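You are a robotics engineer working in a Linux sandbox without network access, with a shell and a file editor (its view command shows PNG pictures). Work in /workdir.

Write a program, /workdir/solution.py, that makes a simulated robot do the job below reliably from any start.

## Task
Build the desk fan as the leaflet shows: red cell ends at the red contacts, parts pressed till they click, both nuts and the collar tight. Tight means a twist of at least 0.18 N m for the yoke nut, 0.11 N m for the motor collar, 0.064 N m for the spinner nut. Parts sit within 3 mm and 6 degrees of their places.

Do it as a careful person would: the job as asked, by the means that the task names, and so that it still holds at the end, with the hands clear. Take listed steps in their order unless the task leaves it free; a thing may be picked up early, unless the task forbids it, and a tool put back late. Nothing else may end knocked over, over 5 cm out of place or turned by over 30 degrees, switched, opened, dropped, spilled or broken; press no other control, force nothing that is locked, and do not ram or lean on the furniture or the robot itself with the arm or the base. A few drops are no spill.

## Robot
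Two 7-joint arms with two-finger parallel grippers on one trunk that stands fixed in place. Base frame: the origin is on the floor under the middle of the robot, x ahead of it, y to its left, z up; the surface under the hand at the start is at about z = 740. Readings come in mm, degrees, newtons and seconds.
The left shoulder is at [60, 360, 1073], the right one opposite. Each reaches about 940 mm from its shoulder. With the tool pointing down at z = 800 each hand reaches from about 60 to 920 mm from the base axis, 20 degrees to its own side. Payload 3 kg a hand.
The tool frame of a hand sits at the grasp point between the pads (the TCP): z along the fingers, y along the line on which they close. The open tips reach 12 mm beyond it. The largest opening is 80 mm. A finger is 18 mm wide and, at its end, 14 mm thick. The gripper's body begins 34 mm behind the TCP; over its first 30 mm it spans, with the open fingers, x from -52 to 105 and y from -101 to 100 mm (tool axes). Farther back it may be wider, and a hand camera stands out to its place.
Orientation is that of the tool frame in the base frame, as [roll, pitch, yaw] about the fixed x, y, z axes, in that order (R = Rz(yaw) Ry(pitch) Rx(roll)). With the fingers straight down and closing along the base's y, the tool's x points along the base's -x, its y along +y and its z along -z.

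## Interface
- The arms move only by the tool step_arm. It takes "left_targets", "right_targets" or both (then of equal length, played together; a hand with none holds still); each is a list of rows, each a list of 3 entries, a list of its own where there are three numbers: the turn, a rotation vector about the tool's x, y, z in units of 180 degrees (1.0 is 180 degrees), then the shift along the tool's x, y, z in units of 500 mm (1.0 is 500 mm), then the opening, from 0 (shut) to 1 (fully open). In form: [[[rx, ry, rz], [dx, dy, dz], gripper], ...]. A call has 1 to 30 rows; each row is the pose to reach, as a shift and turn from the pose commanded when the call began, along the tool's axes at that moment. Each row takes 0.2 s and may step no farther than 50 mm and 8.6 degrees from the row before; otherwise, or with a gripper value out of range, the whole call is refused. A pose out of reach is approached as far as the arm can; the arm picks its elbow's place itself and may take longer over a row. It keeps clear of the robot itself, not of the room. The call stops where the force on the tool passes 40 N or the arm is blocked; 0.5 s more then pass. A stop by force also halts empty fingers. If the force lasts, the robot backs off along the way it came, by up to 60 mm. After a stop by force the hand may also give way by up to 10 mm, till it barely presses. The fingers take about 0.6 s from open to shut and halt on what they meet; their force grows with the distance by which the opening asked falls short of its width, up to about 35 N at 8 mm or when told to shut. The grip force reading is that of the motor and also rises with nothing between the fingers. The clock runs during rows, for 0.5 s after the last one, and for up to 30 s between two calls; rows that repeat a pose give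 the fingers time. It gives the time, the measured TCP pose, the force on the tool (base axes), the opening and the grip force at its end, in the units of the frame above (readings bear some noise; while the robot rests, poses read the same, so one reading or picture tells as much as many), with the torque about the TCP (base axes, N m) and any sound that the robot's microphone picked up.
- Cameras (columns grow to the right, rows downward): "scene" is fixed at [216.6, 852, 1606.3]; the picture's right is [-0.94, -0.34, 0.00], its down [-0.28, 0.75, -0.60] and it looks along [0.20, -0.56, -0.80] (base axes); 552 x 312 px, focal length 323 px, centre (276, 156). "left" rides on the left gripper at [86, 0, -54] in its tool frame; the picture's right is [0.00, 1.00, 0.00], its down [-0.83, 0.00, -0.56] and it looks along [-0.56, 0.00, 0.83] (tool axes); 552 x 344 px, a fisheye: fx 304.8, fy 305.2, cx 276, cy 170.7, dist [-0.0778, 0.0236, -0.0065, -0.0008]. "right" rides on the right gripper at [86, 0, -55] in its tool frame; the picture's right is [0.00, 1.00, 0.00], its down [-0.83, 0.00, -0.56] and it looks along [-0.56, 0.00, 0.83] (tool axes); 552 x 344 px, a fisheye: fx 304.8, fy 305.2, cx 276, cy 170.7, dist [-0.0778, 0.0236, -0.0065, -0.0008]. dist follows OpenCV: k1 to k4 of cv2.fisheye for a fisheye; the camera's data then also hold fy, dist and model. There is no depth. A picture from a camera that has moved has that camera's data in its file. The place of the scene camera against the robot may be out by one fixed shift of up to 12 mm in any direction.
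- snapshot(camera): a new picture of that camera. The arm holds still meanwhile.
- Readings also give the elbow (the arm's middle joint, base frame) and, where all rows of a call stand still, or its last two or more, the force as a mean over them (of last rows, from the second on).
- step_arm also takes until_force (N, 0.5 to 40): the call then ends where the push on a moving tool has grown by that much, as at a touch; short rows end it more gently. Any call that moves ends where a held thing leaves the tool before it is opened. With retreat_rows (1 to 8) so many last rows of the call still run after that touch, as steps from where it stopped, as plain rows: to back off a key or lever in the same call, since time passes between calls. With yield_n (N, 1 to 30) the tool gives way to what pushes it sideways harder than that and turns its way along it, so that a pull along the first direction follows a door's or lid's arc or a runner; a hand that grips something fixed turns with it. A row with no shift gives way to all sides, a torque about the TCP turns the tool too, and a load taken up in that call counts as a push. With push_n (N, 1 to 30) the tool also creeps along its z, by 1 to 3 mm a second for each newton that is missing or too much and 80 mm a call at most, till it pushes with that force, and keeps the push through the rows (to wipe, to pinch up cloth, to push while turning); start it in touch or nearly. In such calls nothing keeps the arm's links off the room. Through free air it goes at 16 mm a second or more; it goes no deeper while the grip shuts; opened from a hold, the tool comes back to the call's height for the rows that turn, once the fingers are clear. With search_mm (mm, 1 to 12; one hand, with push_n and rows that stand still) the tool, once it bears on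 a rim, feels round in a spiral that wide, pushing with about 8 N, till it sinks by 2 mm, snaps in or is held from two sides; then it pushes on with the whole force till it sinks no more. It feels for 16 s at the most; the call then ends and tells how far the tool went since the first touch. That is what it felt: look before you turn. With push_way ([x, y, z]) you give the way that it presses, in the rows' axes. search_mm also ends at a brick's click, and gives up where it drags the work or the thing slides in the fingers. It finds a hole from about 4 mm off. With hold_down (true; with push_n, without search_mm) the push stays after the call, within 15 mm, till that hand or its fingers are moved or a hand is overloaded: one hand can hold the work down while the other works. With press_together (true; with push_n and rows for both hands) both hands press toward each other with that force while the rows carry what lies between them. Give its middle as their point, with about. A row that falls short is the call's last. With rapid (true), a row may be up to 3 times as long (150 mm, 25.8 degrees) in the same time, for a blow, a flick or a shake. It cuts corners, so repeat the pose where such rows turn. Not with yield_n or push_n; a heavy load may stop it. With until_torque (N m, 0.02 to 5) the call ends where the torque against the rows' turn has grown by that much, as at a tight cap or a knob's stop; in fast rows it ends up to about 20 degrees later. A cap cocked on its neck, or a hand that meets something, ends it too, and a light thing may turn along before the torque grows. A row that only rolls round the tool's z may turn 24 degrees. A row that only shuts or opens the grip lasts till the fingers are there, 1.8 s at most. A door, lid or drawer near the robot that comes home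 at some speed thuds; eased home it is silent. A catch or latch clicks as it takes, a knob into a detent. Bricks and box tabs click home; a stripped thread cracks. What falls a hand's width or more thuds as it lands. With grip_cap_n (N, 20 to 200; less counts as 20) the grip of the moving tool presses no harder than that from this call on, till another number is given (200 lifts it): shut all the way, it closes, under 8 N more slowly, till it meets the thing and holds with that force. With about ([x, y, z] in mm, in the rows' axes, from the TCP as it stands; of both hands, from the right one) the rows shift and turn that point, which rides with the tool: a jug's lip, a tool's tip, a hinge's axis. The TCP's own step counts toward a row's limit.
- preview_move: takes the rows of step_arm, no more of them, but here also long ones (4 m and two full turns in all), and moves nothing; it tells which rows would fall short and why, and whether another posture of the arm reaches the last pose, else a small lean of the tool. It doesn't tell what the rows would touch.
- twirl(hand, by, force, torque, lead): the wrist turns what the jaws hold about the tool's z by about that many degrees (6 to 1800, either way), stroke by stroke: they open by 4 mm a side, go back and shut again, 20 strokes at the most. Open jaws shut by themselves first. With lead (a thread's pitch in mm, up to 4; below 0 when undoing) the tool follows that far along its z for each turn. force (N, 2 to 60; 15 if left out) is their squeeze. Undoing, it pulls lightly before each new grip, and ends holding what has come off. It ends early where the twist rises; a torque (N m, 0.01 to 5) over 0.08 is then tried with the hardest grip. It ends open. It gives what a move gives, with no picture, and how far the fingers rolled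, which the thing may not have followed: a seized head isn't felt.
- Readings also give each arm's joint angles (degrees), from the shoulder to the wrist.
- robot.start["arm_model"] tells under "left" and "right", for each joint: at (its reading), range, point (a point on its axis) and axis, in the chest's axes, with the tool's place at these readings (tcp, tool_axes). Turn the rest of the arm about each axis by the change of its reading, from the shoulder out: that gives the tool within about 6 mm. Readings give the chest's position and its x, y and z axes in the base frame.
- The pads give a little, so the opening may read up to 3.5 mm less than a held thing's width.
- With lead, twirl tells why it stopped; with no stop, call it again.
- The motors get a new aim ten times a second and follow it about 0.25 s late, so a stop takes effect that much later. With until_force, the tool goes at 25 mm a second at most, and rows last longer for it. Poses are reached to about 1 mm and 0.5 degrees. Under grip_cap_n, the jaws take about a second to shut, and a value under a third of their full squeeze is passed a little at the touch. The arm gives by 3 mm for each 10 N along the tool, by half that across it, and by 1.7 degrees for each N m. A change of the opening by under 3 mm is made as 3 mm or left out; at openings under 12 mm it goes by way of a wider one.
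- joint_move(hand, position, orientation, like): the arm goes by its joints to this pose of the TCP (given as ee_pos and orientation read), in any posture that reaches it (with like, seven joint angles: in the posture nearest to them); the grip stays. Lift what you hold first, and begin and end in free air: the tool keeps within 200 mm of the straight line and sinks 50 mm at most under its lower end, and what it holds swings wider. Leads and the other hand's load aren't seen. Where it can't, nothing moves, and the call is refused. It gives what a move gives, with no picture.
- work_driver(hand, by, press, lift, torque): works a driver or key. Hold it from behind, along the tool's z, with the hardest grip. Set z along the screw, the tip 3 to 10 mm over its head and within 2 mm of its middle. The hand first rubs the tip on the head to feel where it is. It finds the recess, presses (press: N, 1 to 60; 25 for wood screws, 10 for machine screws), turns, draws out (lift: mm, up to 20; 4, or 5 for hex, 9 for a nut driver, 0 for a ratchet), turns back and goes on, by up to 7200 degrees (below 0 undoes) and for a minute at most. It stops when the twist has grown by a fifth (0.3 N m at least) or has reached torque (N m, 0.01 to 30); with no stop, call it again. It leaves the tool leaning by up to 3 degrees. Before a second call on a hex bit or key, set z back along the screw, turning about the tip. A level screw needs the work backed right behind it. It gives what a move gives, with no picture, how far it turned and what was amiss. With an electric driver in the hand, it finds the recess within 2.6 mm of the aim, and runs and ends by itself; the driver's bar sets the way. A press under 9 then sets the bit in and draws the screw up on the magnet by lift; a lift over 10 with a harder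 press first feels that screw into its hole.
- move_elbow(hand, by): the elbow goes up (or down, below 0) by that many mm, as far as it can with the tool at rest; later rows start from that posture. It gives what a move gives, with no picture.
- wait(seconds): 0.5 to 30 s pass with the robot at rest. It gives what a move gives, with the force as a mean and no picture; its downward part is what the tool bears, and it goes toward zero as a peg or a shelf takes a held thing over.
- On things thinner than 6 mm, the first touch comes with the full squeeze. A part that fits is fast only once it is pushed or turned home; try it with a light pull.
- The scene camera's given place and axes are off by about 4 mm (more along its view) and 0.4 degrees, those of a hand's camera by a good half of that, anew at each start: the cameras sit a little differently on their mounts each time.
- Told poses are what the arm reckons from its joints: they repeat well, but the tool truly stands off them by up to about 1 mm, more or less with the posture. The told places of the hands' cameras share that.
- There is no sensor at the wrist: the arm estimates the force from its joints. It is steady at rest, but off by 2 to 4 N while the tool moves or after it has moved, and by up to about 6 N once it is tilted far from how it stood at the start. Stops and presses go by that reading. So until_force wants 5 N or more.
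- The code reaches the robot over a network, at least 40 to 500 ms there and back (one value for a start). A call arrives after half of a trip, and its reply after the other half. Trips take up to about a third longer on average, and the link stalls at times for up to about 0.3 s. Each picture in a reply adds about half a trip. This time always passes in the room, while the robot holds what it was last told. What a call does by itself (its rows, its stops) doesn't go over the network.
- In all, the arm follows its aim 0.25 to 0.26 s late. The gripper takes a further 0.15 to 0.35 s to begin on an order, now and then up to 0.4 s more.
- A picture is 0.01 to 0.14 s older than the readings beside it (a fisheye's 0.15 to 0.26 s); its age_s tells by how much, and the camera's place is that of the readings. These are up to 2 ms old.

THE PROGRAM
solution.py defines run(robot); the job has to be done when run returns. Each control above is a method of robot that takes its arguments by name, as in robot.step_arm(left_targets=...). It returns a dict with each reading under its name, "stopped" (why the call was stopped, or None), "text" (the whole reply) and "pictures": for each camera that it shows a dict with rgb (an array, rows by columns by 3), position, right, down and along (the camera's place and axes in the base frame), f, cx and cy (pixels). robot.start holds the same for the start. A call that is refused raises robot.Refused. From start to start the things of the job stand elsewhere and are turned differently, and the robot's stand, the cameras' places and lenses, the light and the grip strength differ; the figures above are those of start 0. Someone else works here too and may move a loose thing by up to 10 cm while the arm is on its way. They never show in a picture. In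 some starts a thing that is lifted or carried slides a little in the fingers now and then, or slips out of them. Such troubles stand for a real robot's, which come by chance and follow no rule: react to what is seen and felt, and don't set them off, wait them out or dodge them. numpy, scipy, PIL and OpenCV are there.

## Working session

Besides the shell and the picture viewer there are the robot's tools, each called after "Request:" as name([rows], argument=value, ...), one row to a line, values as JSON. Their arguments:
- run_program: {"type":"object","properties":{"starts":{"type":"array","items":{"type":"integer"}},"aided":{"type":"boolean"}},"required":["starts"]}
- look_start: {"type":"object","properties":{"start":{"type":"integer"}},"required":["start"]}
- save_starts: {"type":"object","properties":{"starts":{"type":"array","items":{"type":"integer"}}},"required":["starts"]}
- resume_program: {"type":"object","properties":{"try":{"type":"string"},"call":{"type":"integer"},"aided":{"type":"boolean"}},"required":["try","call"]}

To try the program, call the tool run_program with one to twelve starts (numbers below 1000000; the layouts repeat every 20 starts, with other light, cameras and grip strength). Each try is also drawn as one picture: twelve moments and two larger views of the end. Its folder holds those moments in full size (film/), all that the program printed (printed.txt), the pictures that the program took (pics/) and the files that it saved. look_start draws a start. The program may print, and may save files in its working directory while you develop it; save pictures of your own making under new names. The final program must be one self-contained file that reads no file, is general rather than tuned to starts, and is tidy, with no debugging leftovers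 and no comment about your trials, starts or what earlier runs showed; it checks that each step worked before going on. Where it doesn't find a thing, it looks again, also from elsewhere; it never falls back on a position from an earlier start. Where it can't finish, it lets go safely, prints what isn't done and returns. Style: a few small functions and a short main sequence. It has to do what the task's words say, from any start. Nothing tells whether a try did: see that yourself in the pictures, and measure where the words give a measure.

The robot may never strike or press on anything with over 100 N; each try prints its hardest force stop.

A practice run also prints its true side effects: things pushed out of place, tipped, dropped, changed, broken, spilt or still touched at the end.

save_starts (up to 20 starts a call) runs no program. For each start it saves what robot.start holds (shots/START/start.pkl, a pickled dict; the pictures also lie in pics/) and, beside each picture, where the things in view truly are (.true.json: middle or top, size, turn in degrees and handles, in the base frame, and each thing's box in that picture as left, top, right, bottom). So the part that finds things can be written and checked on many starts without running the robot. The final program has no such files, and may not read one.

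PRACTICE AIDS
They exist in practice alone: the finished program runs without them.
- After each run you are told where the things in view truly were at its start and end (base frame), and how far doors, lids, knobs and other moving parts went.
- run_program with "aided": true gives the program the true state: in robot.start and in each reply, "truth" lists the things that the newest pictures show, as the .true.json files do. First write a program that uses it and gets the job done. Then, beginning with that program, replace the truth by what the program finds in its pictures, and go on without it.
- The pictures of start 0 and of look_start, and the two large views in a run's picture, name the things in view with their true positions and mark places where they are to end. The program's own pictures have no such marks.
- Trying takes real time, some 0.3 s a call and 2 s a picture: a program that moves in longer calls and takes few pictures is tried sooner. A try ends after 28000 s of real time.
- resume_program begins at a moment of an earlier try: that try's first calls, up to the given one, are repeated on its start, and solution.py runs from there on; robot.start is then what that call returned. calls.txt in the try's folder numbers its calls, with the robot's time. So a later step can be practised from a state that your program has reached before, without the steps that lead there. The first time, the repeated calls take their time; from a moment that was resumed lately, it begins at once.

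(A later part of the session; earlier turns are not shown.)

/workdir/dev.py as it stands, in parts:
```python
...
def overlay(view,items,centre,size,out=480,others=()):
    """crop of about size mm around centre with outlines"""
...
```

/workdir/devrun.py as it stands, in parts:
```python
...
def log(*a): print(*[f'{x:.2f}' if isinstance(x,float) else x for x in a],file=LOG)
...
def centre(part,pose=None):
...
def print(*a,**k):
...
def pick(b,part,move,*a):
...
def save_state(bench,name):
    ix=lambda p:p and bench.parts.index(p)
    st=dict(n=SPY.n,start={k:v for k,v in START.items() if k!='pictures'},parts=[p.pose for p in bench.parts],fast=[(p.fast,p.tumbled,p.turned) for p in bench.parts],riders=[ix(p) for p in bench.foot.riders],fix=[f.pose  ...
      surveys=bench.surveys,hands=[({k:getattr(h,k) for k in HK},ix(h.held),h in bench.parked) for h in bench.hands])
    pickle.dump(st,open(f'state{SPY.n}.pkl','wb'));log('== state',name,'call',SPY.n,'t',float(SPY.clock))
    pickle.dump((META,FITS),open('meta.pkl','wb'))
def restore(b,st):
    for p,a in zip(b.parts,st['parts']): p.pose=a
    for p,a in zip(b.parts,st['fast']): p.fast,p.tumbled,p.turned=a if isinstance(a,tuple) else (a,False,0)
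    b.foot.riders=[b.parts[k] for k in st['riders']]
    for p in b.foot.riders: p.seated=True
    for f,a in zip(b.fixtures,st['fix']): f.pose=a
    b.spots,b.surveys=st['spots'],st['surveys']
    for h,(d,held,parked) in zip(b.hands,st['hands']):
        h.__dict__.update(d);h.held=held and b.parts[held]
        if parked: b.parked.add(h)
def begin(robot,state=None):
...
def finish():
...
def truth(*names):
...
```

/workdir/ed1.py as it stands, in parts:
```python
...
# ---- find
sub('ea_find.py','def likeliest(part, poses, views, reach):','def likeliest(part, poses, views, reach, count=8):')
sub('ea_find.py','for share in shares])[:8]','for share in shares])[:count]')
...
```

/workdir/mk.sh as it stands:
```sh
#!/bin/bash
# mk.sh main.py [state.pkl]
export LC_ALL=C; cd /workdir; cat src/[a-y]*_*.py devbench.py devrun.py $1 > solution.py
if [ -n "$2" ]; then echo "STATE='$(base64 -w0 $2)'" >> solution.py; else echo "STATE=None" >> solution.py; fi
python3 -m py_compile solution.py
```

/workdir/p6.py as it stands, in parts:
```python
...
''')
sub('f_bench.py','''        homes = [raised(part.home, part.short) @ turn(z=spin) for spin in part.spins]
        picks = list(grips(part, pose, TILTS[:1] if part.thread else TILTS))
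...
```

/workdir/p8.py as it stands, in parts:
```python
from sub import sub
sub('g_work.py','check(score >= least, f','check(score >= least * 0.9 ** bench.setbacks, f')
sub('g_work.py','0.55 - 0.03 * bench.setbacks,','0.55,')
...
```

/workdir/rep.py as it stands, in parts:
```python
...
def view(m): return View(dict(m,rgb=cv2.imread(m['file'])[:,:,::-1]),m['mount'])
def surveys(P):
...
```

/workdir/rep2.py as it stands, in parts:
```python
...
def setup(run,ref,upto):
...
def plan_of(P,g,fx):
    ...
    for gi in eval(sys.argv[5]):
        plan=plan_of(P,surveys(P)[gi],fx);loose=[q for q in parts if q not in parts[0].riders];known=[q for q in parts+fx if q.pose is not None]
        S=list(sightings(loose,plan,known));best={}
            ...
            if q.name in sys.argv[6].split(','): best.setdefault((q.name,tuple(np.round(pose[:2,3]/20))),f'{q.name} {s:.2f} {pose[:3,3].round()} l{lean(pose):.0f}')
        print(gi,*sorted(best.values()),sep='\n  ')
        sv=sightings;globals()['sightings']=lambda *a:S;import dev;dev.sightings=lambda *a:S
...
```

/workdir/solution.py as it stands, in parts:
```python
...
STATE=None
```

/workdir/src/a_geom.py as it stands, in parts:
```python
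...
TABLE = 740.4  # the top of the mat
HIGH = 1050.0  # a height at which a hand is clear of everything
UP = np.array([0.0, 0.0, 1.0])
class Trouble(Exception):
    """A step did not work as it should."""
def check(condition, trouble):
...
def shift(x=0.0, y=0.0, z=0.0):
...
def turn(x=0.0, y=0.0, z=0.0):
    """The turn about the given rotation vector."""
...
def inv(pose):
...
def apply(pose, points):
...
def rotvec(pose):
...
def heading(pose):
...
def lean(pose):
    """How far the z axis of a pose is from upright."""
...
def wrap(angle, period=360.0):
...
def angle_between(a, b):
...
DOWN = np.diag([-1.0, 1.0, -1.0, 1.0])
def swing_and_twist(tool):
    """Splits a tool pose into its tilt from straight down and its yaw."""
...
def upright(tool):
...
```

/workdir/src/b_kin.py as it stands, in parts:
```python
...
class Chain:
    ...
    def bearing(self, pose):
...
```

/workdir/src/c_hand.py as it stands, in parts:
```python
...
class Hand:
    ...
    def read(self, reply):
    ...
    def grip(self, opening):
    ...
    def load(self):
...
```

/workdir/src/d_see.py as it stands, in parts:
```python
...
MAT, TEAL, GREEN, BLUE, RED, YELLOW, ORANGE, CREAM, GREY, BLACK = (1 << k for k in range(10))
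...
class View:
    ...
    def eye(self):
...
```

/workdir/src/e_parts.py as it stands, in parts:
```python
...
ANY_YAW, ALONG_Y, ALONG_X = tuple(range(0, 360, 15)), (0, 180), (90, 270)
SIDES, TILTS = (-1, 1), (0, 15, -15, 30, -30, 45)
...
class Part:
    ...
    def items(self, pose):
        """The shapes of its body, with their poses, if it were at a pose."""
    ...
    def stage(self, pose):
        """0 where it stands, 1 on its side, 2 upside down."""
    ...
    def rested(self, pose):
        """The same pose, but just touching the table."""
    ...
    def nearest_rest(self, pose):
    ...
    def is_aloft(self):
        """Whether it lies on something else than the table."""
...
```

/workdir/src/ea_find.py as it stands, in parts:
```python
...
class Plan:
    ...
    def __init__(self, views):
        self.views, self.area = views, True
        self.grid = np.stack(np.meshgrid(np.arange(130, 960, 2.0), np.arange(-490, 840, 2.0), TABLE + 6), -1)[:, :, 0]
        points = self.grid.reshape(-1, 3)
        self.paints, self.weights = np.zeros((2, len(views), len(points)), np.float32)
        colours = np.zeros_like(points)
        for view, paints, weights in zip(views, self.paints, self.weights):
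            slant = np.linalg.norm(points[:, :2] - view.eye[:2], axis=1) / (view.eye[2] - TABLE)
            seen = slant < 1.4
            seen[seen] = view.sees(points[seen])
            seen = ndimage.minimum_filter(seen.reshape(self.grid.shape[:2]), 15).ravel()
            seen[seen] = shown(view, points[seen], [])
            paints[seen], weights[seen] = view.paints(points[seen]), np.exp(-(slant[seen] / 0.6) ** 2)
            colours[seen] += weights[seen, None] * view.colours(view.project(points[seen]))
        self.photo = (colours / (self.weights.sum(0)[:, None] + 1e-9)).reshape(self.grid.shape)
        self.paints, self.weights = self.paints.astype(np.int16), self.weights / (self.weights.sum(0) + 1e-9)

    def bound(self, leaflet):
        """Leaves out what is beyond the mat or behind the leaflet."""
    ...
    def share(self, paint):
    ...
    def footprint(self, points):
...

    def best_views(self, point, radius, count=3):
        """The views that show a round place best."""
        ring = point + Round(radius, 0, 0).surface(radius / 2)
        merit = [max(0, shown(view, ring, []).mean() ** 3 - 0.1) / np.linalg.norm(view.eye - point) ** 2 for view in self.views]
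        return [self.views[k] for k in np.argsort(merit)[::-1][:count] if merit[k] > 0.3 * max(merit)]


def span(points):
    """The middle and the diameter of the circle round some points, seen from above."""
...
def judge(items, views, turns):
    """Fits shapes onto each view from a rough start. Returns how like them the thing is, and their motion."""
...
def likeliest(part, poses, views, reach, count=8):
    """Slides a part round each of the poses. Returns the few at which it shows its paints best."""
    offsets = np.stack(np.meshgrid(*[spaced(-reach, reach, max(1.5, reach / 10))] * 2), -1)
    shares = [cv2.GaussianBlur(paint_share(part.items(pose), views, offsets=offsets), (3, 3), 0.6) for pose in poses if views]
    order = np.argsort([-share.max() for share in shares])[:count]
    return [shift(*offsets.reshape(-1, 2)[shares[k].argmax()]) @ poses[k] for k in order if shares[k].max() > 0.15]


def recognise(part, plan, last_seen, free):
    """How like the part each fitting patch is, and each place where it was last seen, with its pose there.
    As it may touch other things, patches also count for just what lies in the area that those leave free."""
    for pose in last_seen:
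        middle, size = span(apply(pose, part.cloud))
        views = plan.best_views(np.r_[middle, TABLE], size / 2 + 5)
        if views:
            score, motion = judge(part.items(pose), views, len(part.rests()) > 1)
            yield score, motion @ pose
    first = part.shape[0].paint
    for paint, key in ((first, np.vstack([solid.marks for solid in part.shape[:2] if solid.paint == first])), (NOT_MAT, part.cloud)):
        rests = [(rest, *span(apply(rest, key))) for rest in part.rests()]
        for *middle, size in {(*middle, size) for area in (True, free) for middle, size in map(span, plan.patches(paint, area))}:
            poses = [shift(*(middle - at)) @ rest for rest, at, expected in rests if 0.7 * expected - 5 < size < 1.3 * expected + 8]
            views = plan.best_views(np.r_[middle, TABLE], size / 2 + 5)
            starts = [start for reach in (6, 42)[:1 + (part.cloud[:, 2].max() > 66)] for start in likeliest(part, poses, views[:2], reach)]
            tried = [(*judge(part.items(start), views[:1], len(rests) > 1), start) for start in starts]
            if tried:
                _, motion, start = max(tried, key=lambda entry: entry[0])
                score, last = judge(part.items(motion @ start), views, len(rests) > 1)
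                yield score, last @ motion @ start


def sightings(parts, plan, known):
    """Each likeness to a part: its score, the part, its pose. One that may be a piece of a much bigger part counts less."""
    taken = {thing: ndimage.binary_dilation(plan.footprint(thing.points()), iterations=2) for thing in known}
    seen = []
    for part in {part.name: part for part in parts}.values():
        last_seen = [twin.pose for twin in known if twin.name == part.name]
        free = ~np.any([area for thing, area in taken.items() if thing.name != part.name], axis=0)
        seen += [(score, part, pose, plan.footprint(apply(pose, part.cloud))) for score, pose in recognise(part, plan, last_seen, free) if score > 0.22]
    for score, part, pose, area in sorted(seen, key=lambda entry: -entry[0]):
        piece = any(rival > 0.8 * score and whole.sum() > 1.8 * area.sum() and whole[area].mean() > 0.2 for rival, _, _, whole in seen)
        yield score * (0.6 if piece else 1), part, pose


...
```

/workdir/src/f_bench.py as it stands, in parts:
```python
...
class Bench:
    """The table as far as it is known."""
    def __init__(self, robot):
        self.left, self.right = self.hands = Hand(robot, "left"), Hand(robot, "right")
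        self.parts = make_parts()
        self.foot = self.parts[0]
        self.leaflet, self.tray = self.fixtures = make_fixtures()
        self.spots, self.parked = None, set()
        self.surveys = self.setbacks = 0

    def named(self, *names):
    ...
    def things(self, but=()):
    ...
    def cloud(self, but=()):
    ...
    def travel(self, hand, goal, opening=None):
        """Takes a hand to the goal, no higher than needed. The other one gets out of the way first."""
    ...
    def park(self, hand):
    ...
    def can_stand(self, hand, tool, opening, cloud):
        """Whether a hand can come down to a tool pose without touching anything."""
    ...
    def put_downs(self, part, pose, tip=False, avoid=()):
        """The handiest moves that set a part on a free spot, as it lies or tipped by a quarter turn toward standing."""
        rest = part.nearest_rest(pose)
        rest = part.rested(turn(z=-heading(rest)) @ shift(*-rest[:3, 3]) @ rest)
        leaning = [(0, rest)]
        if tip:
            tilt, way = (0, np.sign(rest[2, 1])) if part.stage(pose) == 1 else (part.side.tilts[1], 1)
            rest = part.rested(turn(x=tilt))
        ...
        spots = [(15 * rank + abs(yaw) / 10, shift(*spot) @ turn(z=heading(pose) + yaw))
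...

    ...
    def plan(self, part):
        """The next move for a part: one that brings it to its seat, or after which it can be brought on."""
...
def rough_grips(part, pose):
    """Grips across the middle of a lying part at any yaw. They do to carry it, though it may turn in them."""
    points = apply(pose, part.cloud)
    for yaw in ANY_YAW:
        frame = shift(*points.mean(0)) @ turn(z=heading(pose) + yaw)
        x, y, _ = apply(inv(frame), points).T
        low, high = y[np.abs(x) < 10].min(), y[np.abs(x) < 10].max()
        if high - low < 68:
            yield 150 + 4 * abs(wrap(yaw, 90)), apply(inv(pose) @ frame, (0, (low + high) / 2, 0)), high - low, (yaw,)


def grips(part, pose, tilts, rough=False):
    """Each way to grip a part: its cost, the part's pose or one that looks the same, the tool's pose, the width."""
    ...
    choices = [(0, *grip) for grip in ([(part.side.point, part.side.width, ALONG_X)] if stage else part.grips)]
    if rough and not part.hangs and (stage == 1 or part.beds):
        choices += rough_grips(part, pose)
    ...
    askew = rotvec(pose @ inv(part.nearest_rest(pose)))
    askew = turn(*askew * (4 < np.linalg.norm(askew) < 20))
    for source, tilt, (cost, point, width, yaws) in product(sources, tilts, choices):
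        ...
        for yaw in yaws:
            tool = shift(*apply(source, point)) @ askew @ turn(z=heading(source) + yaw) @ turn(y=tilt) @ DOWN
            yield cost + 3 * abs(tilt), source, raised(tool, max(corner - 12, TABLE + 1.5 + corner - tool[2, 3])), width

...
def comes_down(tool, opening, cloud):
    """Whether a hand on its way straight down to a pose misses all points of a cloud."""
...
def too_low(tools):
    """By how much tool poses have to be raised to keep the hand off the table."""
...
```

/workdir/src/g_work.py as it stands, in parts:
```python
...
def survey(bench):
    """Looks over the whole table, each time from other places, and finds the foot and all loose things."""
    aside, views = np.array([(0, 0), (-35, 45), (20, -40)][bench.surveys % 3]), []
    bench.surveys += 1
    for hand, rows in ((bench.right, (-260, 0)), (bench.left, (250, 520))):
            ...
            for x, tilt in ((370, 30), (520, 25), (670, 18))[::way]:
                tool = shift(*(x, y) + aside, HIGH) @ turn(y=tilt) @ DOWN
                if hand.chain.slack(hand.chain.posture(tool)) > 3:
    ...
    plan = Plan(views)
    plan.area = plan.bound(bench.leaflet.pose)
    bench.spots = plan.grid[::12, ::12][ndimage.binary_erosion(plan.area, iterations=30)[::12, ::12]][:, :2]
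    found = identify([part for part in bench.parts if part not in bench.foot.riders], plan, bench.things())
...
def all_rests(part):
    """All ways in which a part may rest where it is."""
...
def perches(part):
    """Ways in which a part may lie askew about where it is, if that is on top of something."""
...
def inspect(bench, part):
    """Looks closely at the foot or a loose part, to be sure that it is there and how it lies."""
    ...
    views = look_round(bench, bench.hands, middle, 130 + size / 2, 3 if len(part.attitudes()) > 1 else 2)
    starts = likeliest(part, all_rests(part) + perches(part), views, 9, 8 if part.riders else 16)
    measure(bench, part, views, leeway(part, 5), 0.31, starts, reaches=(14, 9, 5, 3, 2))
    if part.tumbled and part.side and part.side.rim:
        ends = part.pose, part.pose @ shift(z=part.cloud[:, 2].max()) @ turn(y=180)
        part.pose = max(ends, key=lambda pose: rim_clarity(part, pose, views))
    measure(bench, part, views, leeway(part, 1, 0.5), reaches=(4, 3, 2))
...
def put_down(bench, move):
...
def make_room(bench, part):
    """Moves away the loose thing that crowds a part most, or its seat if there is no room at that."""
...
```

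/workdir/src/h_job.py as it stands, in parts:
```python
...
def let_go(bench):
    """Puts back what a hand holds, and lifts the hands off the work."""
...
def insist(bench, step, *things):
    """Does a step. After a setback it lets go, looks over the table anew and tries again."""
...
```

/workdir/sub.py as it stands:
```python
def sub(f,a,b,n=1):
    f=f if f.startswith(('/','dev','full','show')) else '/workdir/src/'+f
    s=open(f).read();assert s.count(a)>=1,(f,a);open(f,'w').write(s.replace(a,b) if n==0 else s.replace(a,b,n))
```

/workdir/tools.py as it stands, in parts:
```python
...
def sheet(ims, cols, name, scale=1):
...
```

View /workdir/v/a.png

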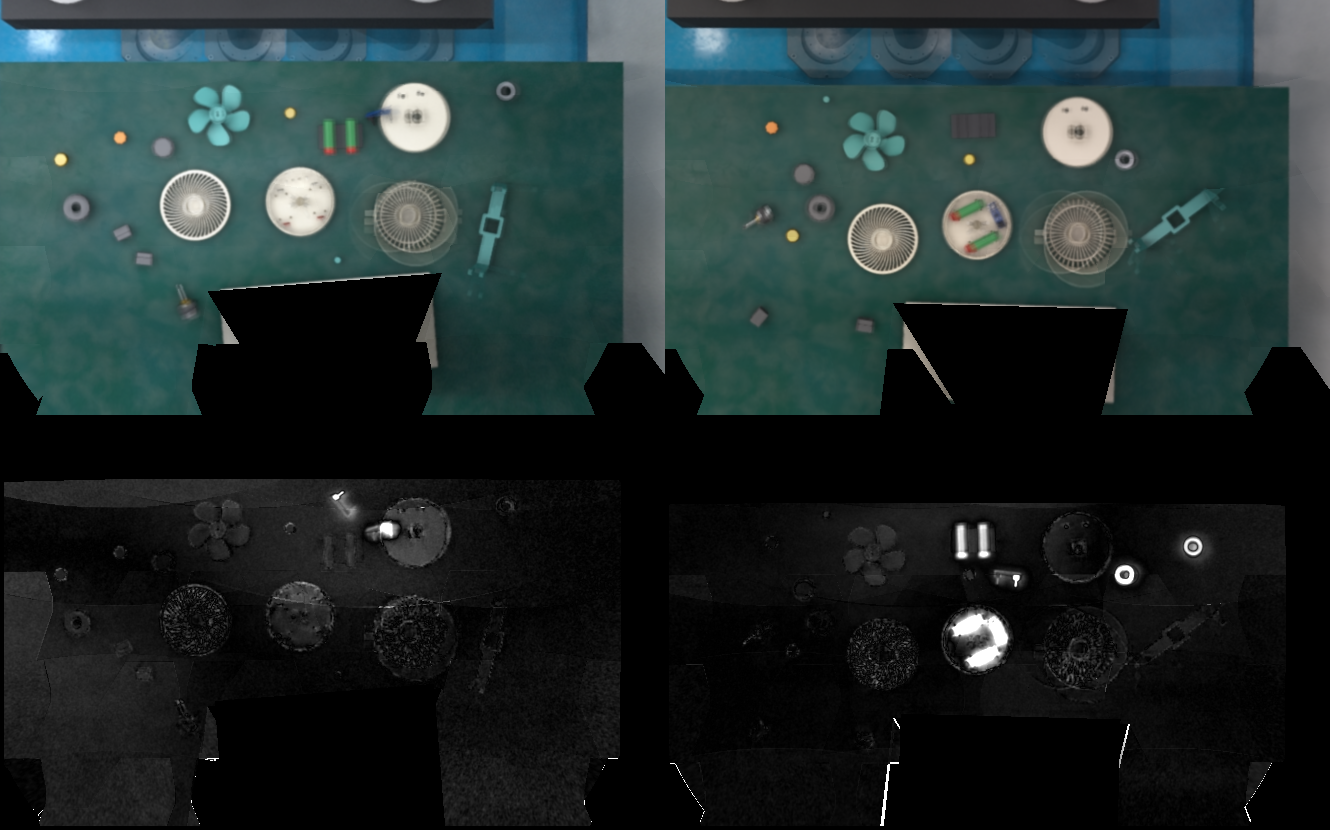

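```bash
cd /workdir && export OMP_NUM_THREADS=1 && python3 - <<'E'
from sub import sub
sub('ea_find.py',"self.views, self.area = views, True","self.views, self.area, self.earlier_photo = views, True, None")
sub('ea_find.py',"""    def best_views(""","""    def novelties(self):
        \"\"\"The points of each patch where something lies that an earlier photo from the same places does not show.\"\"\"
        gain = np.median(self.photo[self.area] + 1, axis=0) / np.median(self.earlier_photo[self.area] + 1, axis=0)
        change = np.linalg.norm(cv2.GaussianBlur(self.photo - gain * self.earlier_photo, (0, 0), 1), axis=2)
        labels, count = ndimage.label(ndimage.binary_opening((change > 25) & (self.share(MAT) < 0.6) & self.area))
        return [self.grid[labels == k + 1] for k in range(count) if np.count_nonzero(labels == k + 1) > 12]

    def best_views(""")
sub('ea_find.py',"""    order = np.argsort([-share.max() for share in shares])[:count]
    return [shift(*offsets.reshape(-1, 2)[shares[k].argmax()]) @ poses[k] for k in order if shares[k].max() > 0.15]
""","""    order = np.argsort([-share.max() for share in shares])
    chosen = {*order[:count], *{part.stage(poses[k]): k for k in order[::-1]}.values()}
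    return [shift(*offsets.reshape(-1, 2)[shares[k].argmax()]) @ poses[k] for k in order if k in chosen and shares[k].max() > 0.15]


def relief(things):
    \"\"\"How high the things stand, in squares of 4 mm.\"\"\"
    heights = np.full((512, 512), TABLE)
    for thing in things:
        points = apply(thing.pose, thing.cloud)
        np.maximum.at(heights, tuple(np.int32(points[:, :2] // 4).T), points[:, 2])
    return heights


def laid(part, pose, heights):
    \"\"\"How a part that falls at a pose comes to lie on the things under it: tilted till its middle is lowest.\"\"\"
    points = apply(pose, part.cloud[::1 + len(part.cloud) // 400])
    middle = points.mean(0)
    tilts = Rotation.from_rotvec([(x, y, 0) for x, y in product(range(-30, 31, 5), repeat=2)], degrees=True)
    x, y, z = np.moveaxis(middle[:, None] + tilts.as_matrix() @ (points - middle).T, 1, 0)
    lifts = (heights[np.int32(x // 4), np.int32(y // 4)] - z).max(1)
    best = np.argmin(lifts + 2 * tilts.magnitude())
    return shift(*middle + lifts[best] * UP) @ turn(*tilts[best].as_rotvec(degrees=True)) @ shift(*-middle) @ pose


def best_fit(part, starts, views):
    \"\"\"The likeness and the pose of a part from the most promising of some starts, if there is any.\"\"\"
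    turns = len(part.rests()) > 1
    tried = [(*judge(part.items(start), views[:1], turns), start) for start in starts]
    for _, motion, start in sorted(tried, key=lambda entry: -entry[0])[:1]:
        score, last = judge(part.items(motion @ start), views, turns)
        yield score, last @ motion @ start
""")
sub('ea_find.py','''"""Slides a part round each of the poses. Returns the few at which it shows its paints best."""''','''"""Slides a part round each of the poses. Returns the few at which it shows its paints best, some way up or other."""''')
sub('ea_find.py',"""        views = plan.best_views(np.r_[middle, TABLE], size / 2 + 5)
        if views:
            score, motion = judge(part.items(pose), views, len(part.rests()) > 1)
            yield score, motion @ pose
""","""        views = plan.best_views(np.r_[middle, TABLE], size / 2 + 5)
        if views:
            score, motion = judge(part.items(pose), views, len(part.rests()) > 1)
            yield score * 1.15, motion @ pose
""")
sub('ea_find.py',"""            tried = [(*judge(part.items(start), views[:1], len(rests) > 1), start) for start in starts]
            if tried:
                _, motion, start = max(tried, key=lambda entry: entry[0])
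                score, last = judge(part.items(motion @ start), views, len(rests) > 1)
                yield score, last @ motion @ start
""","""            yield from best_fit(part, starts, views)


def recognise_fallen(part, plan, heights):
    \"\"\"The same for a part that fell: it may lie on other things, wherever the table has changed.\"\"\"
    rests = [(rest, *span(apply(rest, part.cloud))) for rest in part.rests()]
    for middle, size in map(span, plan.novelties()):
        views = plan.best_views(np.r_[middle, TABLE], size / 2 + 5)
        poses = [shift(*(middle - at)) @ rest for rest, at, expected in rests if 0.35 * expected < size < 1.3 * expected + 15]
        starts = likeliest(part, [laid(part, pose, heights) for pose in poses], views[:2], 12, 24)
        yield from best_fit(part, starts, views)
""")
sub('ea_find.py',"""        seen += [(score, part, pose, plan.footprint(apply(pose, part.cloud))) for score, pose in recognise(part, plan, last_seen, free) if score > 0.22]
""","""        likenesses = list(recognise(part, plan, last_seen, free))
        if any(twin.tumbled for twin in parts if twin.name == part.name):
            likenesses += recognise_fallen(part, plan, relief(thing for thing in known if thing.name != part.name))
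        seen += [(score, part, pose, plan.footprint(apply(pose, part.cloud))) for score, pose in likenesses if score > 0.22]
""")
sub('g_work.py',"""    aside, views = np.array([(0, 0), (-35, 45), (20, -40)][bench.surveys % 3]), []
""","""    aside, views = (-35, 45) if bench.surveys % 2 else (0, 0), []
""")
sub('g_work.py',"shift(*(x, y) + aside, HIGH)","shift(*np.add((x, y), aside), HIGH)")
sub('g_work.py',"Looks over the whole table, each time from other places, and","Looks over the whole table, from other places than last time, and")
sub('g_work.py',"    plan.area = plan.bound(bench.leaflet.pose)\n","    plan.area, plan.earlier_photo = plan.bound(bench.leaflet.pose), bench.photos.setdefault(aside, plan.photo)\n")
sub('f_bench.py',"self.spots, self.parked = None, set()","self.spots, self.photos, self.parked = None, {}, set()")
sub('g_work.py',"""    starts = likeliest(part, all_rests(part) + perches(part), views, 9, 8 if part.riders else 16)
""","""    starts = likeliest(part, all_rests(part) + perches(part), views, 9, 8 if part.riders else 16)
    if part.tumbled:
        heights = relief(bench.things([part]))
        starts += likeliest(part, [laid(part, rest, heights) for rest in all_rests(part)], views, 9, 24)
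""")
sub('f_bench.py',"(4 < np.linalg.norm(askew) < 20)","(4 < np.linalg.norm(askew) < 35)")
s=open('rep2.py').read()
s=s.replace("plan=plan_of(P,surveys(P)[gi],fx);","ph=plan_of(P,surveys(P)[gi%3],fx).photo;plan=plan_of(P,surveys(P)[gi],fx);plan.earlier_photo=ph;print([(a.round(),round(b)) for a,b in map(span,plan.novelties())]);t0=time.time();").replace("print(gi,*","print(gi,round(time.time()-t0),*")
open('rep2.py','w').write(s)
E
(python3 rep2.py 044_start119 045_start119 weight 549,113 '(2,3)' 'weight,yoke nut' > a.txt 2>&1 & python3 rep2.py 044_start121 045_start121 board 500,150 '(3,4)' 'board' > b.txt 2>&1; wait); cat a.txt b.txt
```

```text
[]
2
  42
  weight 0.18 [542. 109. 740.] l0
  weight 0.19 [ 572. -293.  759.] l90
  weight 0.20 [ 547. -187.  740.] l0
  weight 0.25 [770. -93. 759.] l90
  weight 0.31 [ 748. -296.  759.] l90
  weight 0.31 [ 752. -303.  759.] l90
  weight 0.63 [ 477. -212.  740.] l0
  weight 0.80 [447. 431. 740.] l0
  yoke nut 0.31 [ 548. -185.  740.] l0
  yoke nut 0.49 [447. 431. 740.] l0
  yoke nut 0.78 [ 476. -212.  740.] l0
-> [('weight', array([447., 431.])), ('cap', array([ 754., -311.])), ('cap', array([786., -93.]))] missing []
[(array([889., -51.]), 123), (array([745., -27.]), 15), (array([578., 135.]), 127), (array([380., 102.]), 50), (array([380., 146.]), 51), (array([449., 429.]), 43)]
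3
  42
  weight 0.20 [ 569. -300.  759.] l90
  weight 0.21 [ 556. -176.  759.] l90
  weight 0.25 [784. -95. 759.] l90
  weight 0.28 [653. 335. 759.] l90
  weight 0.29 [388. 169. 768.] l90
  weight 0.30 [389.  99. 768.] l90
  weight 0.32 [649. 333. 759.] l90
  weight 0.33 [ 760. -282.  759.] l90
  weight 0.67 [ 475. -214.  740.] l0
  weight 0.94 [447. 431. 740.] l0
  yoke nut 0.25 [661. 338. 740.] l0
  yoke nut 0.28 [ 548. -186.  740.] l0
  yoke nut 0.53 [447. 431. 740.] l0
  yoke nut 0.83 [ 476. -213.  740.] l0
-> [('cap', array([786., -93.])), ('cap', array([ 753., -308.]))] missing []
[(array([492., 105.]), 98), (array([355., 274.]), 60), (array([369., 256.]), 10), (array([512., 290.]), 16), (array([326., 293.]), 19), (array([402., 331.]), 93), (array([336., 333.]), 56), (array([375., 366.]), 34), (array([343., 376.]), 54), (array([365., 406.]), 18)]
3
  41
  board 0.15 [351. 315. 763.] l71
  board 0.18 [606. 364. 748.] l101
  board 0.22 [ 551. -344.  748.] l101
  board 0.23 [ 731. -114.  748.] l101
  board 0.37 [355. 264. 763.] l118
-> [('board', array([355., 264.])), ('cell', array([402., 166.])), ('cell', array([401., 211.]))] missing []
[(array([ 458., -372.]), 16), (array([360., 278.]), 72)]
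4
  37
  board 0.22 [ 734. -119.  740.] l0
  board 0.23 [ 554. -340.  748.] l101
  board 0.48 [355. 264. 763.] l118
-> [('cell', array([401., 210.])), ('cell', array([402., 166.]))] missing []
```

```bash
cd /workdir && export OMP_NUM_THREADS=1 && python3 - <<'E'
from sub import sub
sub('ea_find.py',"""        labels, count = ndimage.label(ndimage.binary_opening((change > 25) & (self.share(MAT) < 0.6) & self.area))
""","""        new = (change > 16 + 0.08 * np.linalg.norm(self.photo, axis=2)) & (self.share(MAT) < 0.6) & self.area
        labels, count = ndimage.label(ndimage.binary_opening(new))
""")
E
cat > t121.py <<'E'
from rep2 import *
import dev
P,parts,fx=setup('044_start121','045_start121','board');p=parts[1];p.tumbled=True
G=surveys(P);ph=plan_of(P,G[0],fx).photo;plan=plan_of(P,G[3],fx);plan.earlier_photo=ph;print([(a.round(),round(b)) for a,b in map(span,plan.novelties())])
t0=time.time();s,p.pose=max(recognise_fallen(p,plan,relief(q for q in parts+fx if q is not p)),key=lambda e:e[0]);print(s,p.pose,time.time()-t0)
class R: start=pickle.load(open('shots/1/start.pkl','rb'))
b=Bench(R);b.parts=parts;b.foot=parts[0];b.fixtures=fx;b.leaflet,b.tray=fx;b.spots=plan.grid[::12, ::12][ndimage.binary_erosion(plan.area, iterations=30)[::12, ::12]][:, :2]
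V=[view(P[n]) for n in (242,244,246)];dev.look_round=lambda *a:V
m0=dev.measure
def m(*a,**k):
    s=m0(*a,**k);print('score',s,a[1].pose[:3,3],lean(a[1].pose));return s
dev.measure=m
t0=time.time();inspect(b,p);print(time.time()-t0,apply(p.pose,(p.cloud.min(0)+p.cloud.max(0))/2),p.is_aloft())
t0=time.time();mv=b.plan(p);print(time.time()-t0,mv and (mv.cost,mv.hand.side,mv.pick,mv.width,mv.goal))
sheet([overlay(v,[p.item],np.array([365,269,756.]),110,400) for v in V],3,'v/a.png')
E
python3 t121.py
```

```text
[(array([358., 271.]), 55), (array([370., 255.]), 12)]
0.5800804260600205 [[ -0.19   0.6    0.78 354.66]
 [  0.89  -0.23   0.39 263.54]
 [  0.41   0.77  -0.49 762.77]
 [  0.     0.     0.     1.  ]] 0.6917049884796143
score 0.7335141942171951 [353.8  263.95 760.59] 111.77027859197945
score 0.7496026949864353 [353.86 264.02 760.29] 111.28103948116669
5.270634889602661 [365.4  269.24 755.35] True
0.4953584671020508 None
```

```bash
cd /workdir && export OMP_NUM_THREADS=1 && cat >> t121.py <<'E'
print('rest',p.nearest_rest(p.pose),rotvec(p.pose@inv(p.nearest_rest(p.pose))))
picks=list(grips(p,p.pose,TILTS,rough=True));around=np.vstack([b.cloud([p]),apply(p.pose,p.cloud)]);own=apply(p.pose,p.cloud)
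for c,src,tool,w in picks:
    if abs(c%150)<50 or c<10: print(round(c),round(w),tool[:3,3],'low',too_low(tool).round(1),'own',comes_down(tool,w+10,own),'oth',comes_down(tool,w+10,b.cloud([p])),'stand',b.can_stand(b.left,tool,w+10,around))
print(len(list(b.put_downs(p,p.pose))))
E
python3 t121.py | tail -n +10 | cut -c1-150
```

```text
rest [[ -0.21   0.19   0.96 353.86]
 [  0.98   0.04   0.21 264.02]
 [  0.     0.98  -0.19 748.46]
 [  0.     0.     0.     1.  ]] [25.   18.78  3.33]
0 54 [364.89 269.01 755.57] low 26.8 own False oth False stand False
0 54 [364.89 269.01 755.57] low 26.8 own False oth False stand False
150 16 [358.24 267.01 756.66] low 11.7 own False oth False stand False
330 51 [362.8  268.56 756.66] low 11.1 own True oth False stand False
150 54 [362.83 265.73 756.66] low 25.7 own False oth False stand False
330 48 [360.25 269.27 756.66] low 25.8 own False oth False stand False
150 16 [358.24 267.01 756.66] low 11.7 own False oth False stand False
330 51 [362.8  268.56 756.66] low 11.1 own True oth False stand False
150 54 [362.83 265.73 756.66] low 25.7 own False oth False stand False
330 48 [360.25 269.27 756.66] low 25.8 own False oth False stand False
45 54 [364.89 269.01 757.49] low 23.5 own False oth False stand False
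45 54 [364.89 269.01 757.49] low 25.8 own False oth False stand False
195 16 [358.24 267.01 758.58] low 8.8 own True oth False stand False
315 43 [364.1  269.46 758.58] low 0.8 own True oth False stand False
315 55 [362.12 267.12 758.58] low 14.5 own False oth True stand False
195 54 [362.83 265.73 758.58] low 22.4 own False oth False stand False
315 51 [360.66 269.79 758.58] low 26.2 own False oth False stand False
315 40 [363.4  267.56 758.58] low 21.6 own False oth False stand False
195 16 [358.24 267.01 758.58] low 9.8 own False oth False stand False
315 43 [364.1  269.46 758.58] low 1.5 own True oth False stand False
315 55 [362.12 267.12 758.58] low 15.9 own True oth False stand False
195 54 [362.83 265.73 758.58] low 24.7 own False oth False stand False
315 51 [360.66 269.79 758.58] low 25.5 own False oth False stand False
315 40 [363.4  267.56 758.58] low 19.5 own False oth False stand False
45 54 [364.89 269.01 757.49] low 25.8 own False oth False stand False
45 54 [364.89 269.01 757.49] low 23.5 own False oth False stand False
195 16 [358.24 267.01 758.58] low 23.7 own False oth False stand False
315 43 [364.1  269.46 758.58] low 25.4 own True oth False stand False
315 55 [362.12 267.12 758.58] low 18.6 own True oth False stand False
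195 54 [362.83 265.73 758.58] low 24.7 own False oth False stand False
315 51 [360.66 269.79 758.58] low 25.5 own False oth False stand False
315 40 [363.4  267.56 758.58] low 19.5 own False oth False stand False
195 16 [358.24 267.01 758.58] low 8.8 own True oth False stand False
315 43 [364.1  269.46 758.58] low 0.8 own True oth False stand False
315 55 [362.12 267.12 758.58] low 14.5 own False oth True stand False
195 54 [362.83 265.73 758.58] low 22.4 own False oth False stand False
315 51 [360.66 269.79 758.58] low 26.2 own False oth False stand False
315 40 [363.4  267.56 758.58] low 21.6 own False oth False stand False
300 22 [358.26 265.79 759.55] low 0.0 own True oth False stand False
300 55 [362.26 265.65 759.55] low 18.7 own False oth False stand False
300 52 [361.65 269.3  759.55] low 25.5 own False oth False stand False
300 35 [364.27 267.8  759.55] low 14.7 own True oth False stand False
300 22 [358.26 265.79 759.55] low 12.0 own False oth False stand False
300 55 [362.26 265.65 759.55] low 19.9 own False oth False stand False
300 52 [361.65 269.3  759.55] low 25.7 own False oth False stand False
300 35 [364.27 267.8  759.55] low 13.3 own True oth False stand False
300 22 [358.26 265.79 759.55] low 53.0 own False oth False stand False
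300 55 [362.26 265.65 759.55] low 36.0 own False oth False stand False
300 52 [361.65 269.3  759.55] low 25.7 own False oth False stand False
300 35 [364.27 267.8  759.55] low 13.3 own True oth False stand False
300 22 [358.26 265.79 759.55] low 0.0 own True oth False stand False
300 55 [362.26 265.65 759.55] low 18.7 own False oth False stand False
300 52 [361.65 269.3  759.55] low 25.5 own False oth False stand False
300 35 [364.27 267.8  759.55] low 45.1 own True oth False stand False
345 22 [358.26 265.79 759.51] low 0.3 own False oth False stand False
465 51 [362.8  268.56 759.51] low 7.4 own True oth False stand False
345 55 [362.26 265.65 759.51] low 20.0 own False oth False stand False
345 52 [361.65 269.3  759.51] low 25.8 own False oth False stand False
465 48 [360.25 269.27 759.51] low 31.4 own False oth False stand False
345 35 [364.27 267.8  759.51] low 25.4 own True oth False stand False
345 22 [358.26 265.79 759.51] low 27.8 own False oth False stand False
465 51 [362.8  268.56 759.51] low 28.0 own True oth False stand False
345 55 [362.26 265.65 759.51] low 28.8 own False oth False stand False
345 52 [361.65 269.3  759.51] low 30.1 own False oth False stand False
465 48 [360.25 269.27 759.51] low 24.1 own False oth False stand False
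345 35 [364.27 267.8  759.51] low 14.9 own True oth False stand False
0
```

View /workdir/v/a.png

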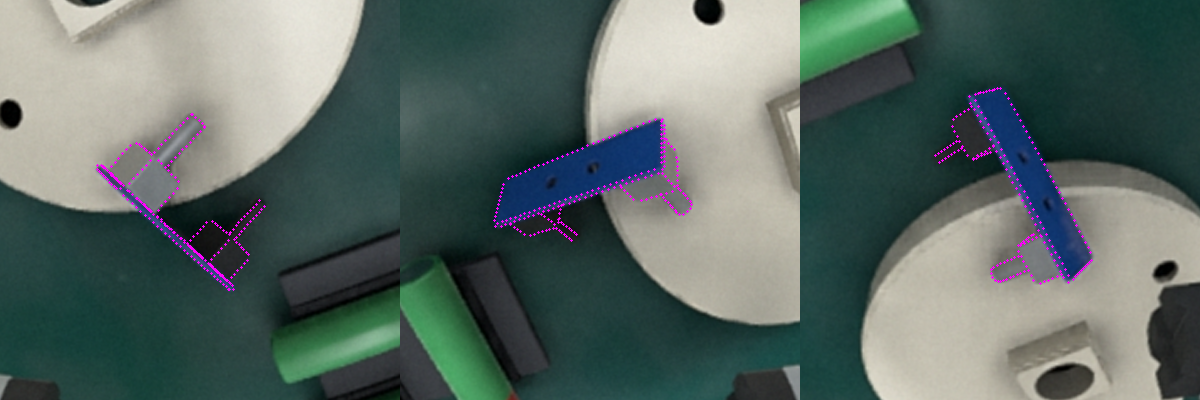

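```bash
cd /workdir && export OMP_NUM_THREADS=1 && python3 - <<'E'
from sub import sub
sub('f_bench.py','''    """Grips across the middle of a lying part at any yaw. They do to carry it, though it may turn in them."""
    points = apply(pose, part.cloud)
    for yaw in ANY_YAW:
        frame = shift(*points.mean(0)) @ turn(z=heading(pose) + yaw)
        x, y, _ = apply(inv(frame), points).T
        low, high = y[np.abs(x) < 10].min(), y[np.abs(x) < 10].max()
        if high - low < 68:
            yield 150 + 4 * abs(wrap(yaw, 90)), apply(inv(pose) @ frame, (0, (low + high) / 2, 0)), high - low, (yaw,)
''','''    """Grips across a part at any yaw: at its middle, or higher up if it lies on something.
    They do to carry it, though it may turn in them."""
    points = apply(pose, part.cloud)
    for yaw, (aside, up) in product(ANY_YAW, [(0, 0), *product((0, -12, 12), (6, 12) * part.is_aloft())]):
        frame = shift(*points.mean(0)) @ turn(z=heading(pose) + yaw) @ shift(aside, 0, up)
        x, y, z = apply(inv(frame), points).T
        y = y[(np.abs(x) < 10) & (z > -14)]
        if np.any((np.abs(x) < 5) & (z > -5)) and np.ptp(y) < 68:
            cost = 150 + 4 * abs(wrap(yaw, 90)) + 3 * abs(aside) + 5 * up
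            yield cost, apply(inv(pose) @ frame, (0, y.min() + np.ptp(y) / 2, 0)), np.ptp(y), (yaw,)
''')
sub('f_bench.py',"if rough and not part.hangs and (stage == 1 or part.beds):","if rough and not part.hangs and (stage == 1 or part.beds or part.is_aloft()):")
sub('f_bench.py',"    askew = turn(*askew * (4 < np.linalg.norm(askew) < 35))\n","    askew *= 4 < np.linalg.norm(askew) < 35\n")
sub('f_bench.py',"@ askew @ turn(z=heading(source) + yaw)","@ turn(*askew * (cost == 0)) @ turn(z=heading(source) + yaw)")
sub('f_bench.py',"""        rest = part.rested(turn(z=-heading(rest)) @ shift(*-rest[:3, 3]) @ rest)
        leaning = [(0, rest)]
""","""        rest, as_it_lies = (part.rested(turn(z=-heading(rest)) @ shift(*-rest[:3, 3]) @ at) for at in (rest, pose))
        leaning = [(0, rest)] + [(60, as_it_lies)] * (angle_between(rest, as_it_lies) > 8)
""")
s=open('t121.py').read();s=s[:s.index("print('rest'")];open('t121.py','w').write(s)
E
python3 t121.py | tail -n 10 | cut -c1-150; grep -n "def is_aloft" -A4 src/e_parts.py
```

```text
score 0.7335141942171951 [353.8  263.95 760.59] 111.77027859197945
score 0.7496026949864353 [353.86 264.02 760.29] 111.28103948116669
4.901283502578735 [365.4  269.24 755.35] True
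2.9617245197296143 (np.float64(319.0310842131365), 'left', array([[ -0.98,  -0.21,   0.  , 362.52],
       [ -0.21,   0.98,   0.  , 267.18],
       [  0.  ,   0.  ,  -1.  , 768.66],
       [  0.  ,   0.  ,   0.  ,   1.  ]]), np.float64(50.94505247900773), array([[ -0.18,   0.5 ,   0.85, 562.  ],
       [  0.86,  -0.34,   0.38, 614.  ],
       [  0.48,   0.8 ,  -0.36, 761.26],
       [  0.  ,   0.  ,   0.  ,   1.  ]]))
85:    def is_aloft(self):
86-        """Whether it lies on something else than the table."""
87-        rest = self.nearest_rest(self.pose)
88-        return apart(rest, self.pose) > 3.5 or angle_between(rest, self.pose) > 8
89-
```

```bash
cd /workdir && export OMP_NUM_THREADS=1 && python3 - <<'E'
from sub import sub
sub('f_bench.py','''        y = y[(np.abs(x) < 10) & (z > -14)]
        if np.any((np.abs(x) < 5) & (z > -5)) and np.ptp(y) < 68:
''','''        well_in, y = (y[(np.abs(x) < 10) & (z > -depth)] for depth in (6, 12))
        if np.any((np.abs(x) < 5) & (z > -5)) and np.ptp(y) < min(68, np.ptp(well_in) + 2):
''')
E
python3 t121.py | tail -n 8 | cut -c1-150; sed -n 90,140p devrun.py
```

```text
5.412336587905884 [365.4  269.24 755.35] True
1.422539234161377 (np.float64(353.8670229146461), 'left', array([[ -0.98,  -0.21,   0.  , 370.8 ],
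       [ -0.21,   0.98,   0.  , 285.8 ],
       [  0.  ,   0.  ,  -1.  , 768.66],
       [  0.  ,   0.  ,   0.  ,   1.  ]]), np.float64(12.9874540545527), array([[ -0.18,   0.5 ,   0.85, 562.  ],
       [  0.86,  -0.34,   0.38, 614.  ],
       [  0.48,   0.8 ,  -0.36, 761.26],
       [  0.  ,   0.  ,   0.  ,   1.  ]]))
    for h,(d,held,parked) in zip(b.hands,st['hands']):
        h.__dict__.update(d);h.held=held and b.parts[held]
        if parked: b.parked.add(h)
def begin(robot,state=None):
    global SPY,BENCH,START
    st=state and pickle.loads(__import__('base64').b64decode(state))
    SPY=Spy(robot,st['n'] if st else 0)
    if st: SPY.start=st['start']
    START=SPY.start;BENCH=b=Bench(SPY)
    if st: restore(b,st)
    return b
def finish():
    pickle.dump((META,FITS),open('meta.pkl','wb'));log('end call',SPY.n,'t',float(SPY.clock))
def tell(hand,goal,what=''):
    e=(hand.pose-goal)[:3,3];log('  ',what,'off',e,'rot',rotvec(hand.pose@inv(goal)),'F',hand.force,'T',np.round(hand.torque*100),'w',hand.width)

def truth(*names):
    log('   truth',[(TRUTH.get(n,n),t['centre'],t['yaw'],t['tilt']) for n,ts in SPY.truth.items() if TRUTH.get(n) in names for t in ts])
```

```bash
cd /workdir && export OMP_NUM_THREADS=1 && cat > drop.py <<'E'
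CASES=[('board','cover',60),('weight','cover',42),('cell','guard',55),('knob','cover',45),('yoke nut','rotor',35),('cap','guard',40),
       ('motor','guard',60),('badge','rotor',35),('collar','guard',60),('button','guard',42),('spinner nut','cover',40),('weight','foot',40),
       ('board','guard',40),('cell','cover',60),('yoke nut','cover',62),('cap','cover',45),('motor','rotor',40),('cell','foot',35),
       ('board','tray',20),('weight','tray',10),('knob','rotor',40),('collar','rotor',45),('spinner nut','guard',45),('board','foot',35)]
def case(b,part,target,off):
    if not case.dropped:
        inspect(b,part);move=next(b.put_downs(part,part.pose),None);check(move,'no move')
        pick(b,part,move);h=move.hand;a=np.radians(case.angle)
        at=target.pose[:3,3]+[off*np.cos(a),off*np.sin(a),0]
        if h is b.right and at[1]>250 or h is b.left and at[1]<-100:
            pass
        goal=shift(*at[:2],target.points()[:,2].max()*0+min(target.points()[:,2].max(),775)+45)@upright(turn(z=h.chain.bearing(shift(*at))))@np.eye(4)
        goal=shift(*goal[:3,3])@turn(z=swing_and_twist(h.pose)[1])@DOWN
        b.travel(h,goal);part.pose,part.tumbled=part.rested(h.pose@h.hold),True;h.held=None;h.grip(80);case.dropped=True
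        raise Trouble('dropped on purpose')
    for _ in range(4):
        inspect(b,part);truth(part.name);log('   believed',centre(part),'lean',lean(part.pose),part.is_aloft())
        if not part.is_aloft(): return
        move=next(b.put_downs(part,part.pose),None)
        if not move: log('   make room');make_room(b,part);continue
        pick(b,part,move);put_down(b,move)
    raise Trouble('still aloft')
def run(robot):
    b=begin(robot,STATE)
    try:
        insist(b,find_all);insist(b,calibrate,b.right,b.named('guard','cover','foot'));insist(b,calibrate,b.left,b.named('foot'));insist(b,find_all)
        k={(671,236):0,(532,109):1,(665,184):2,(504,165):3}
        k=min(k.items(),key=lambda e:np.hypot(*(b.foot.pose[:2,3]-e[0])))[1]
        for n,(name,target,off) in enumerate(CASES[6*k:6*k+6]):
            case.dropped=False;case.angle=200+77*n;part=b.named(name)[0];target=b.tray if target=='tray' else b.named(target)[0]
            log('== case',name,target.name,SPY.n);pickle.dump((META,FITS),open('meta.pkl','wb'))
            try: insist(b,case,part,target,off);print('ok',name,target.name,b.setbacks)
            except Trouble: print('FAILED',name,target.name);let_go(b)
    except Exception: log(traceback.format_exc());print('crash')
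    for step in (let_go, lambda bench: bench.park(bench.left)):
        with suppress(Trouble, robot.Refused): step(b)
    finish()
E
sed -i "s/      surveys=bench.surveys,hands/      photos={k:v.astype(np.uint8) for k,v in bench.photos.items()} if 'weight' in name else None,surveys=bench.surveys,hands/; s/    b.spots,b.surveys=st\['spots'\],st\['surveys'\]/    b.spots,b.surveys=st['spots'],st['surveys'];b.photos={k:v.astype(float) for k,v in (st.get('photos') or {}).items()}/" devrun.py
python3 mock.py 7 2>&1 | tail -2 | cut -c1-300; ./mk.sh drop.py
```

```text
7 r610 t1751 sw8 cpu59 board:l-30/47>l0 yoke nut:l0>w26(17s) cap:r-30/48>l0 cap:r-30/48>l0 motor:r-30/48>l0 collar:l-15>l0>w70(11s) spinner nut:l0>w70(9s)
```

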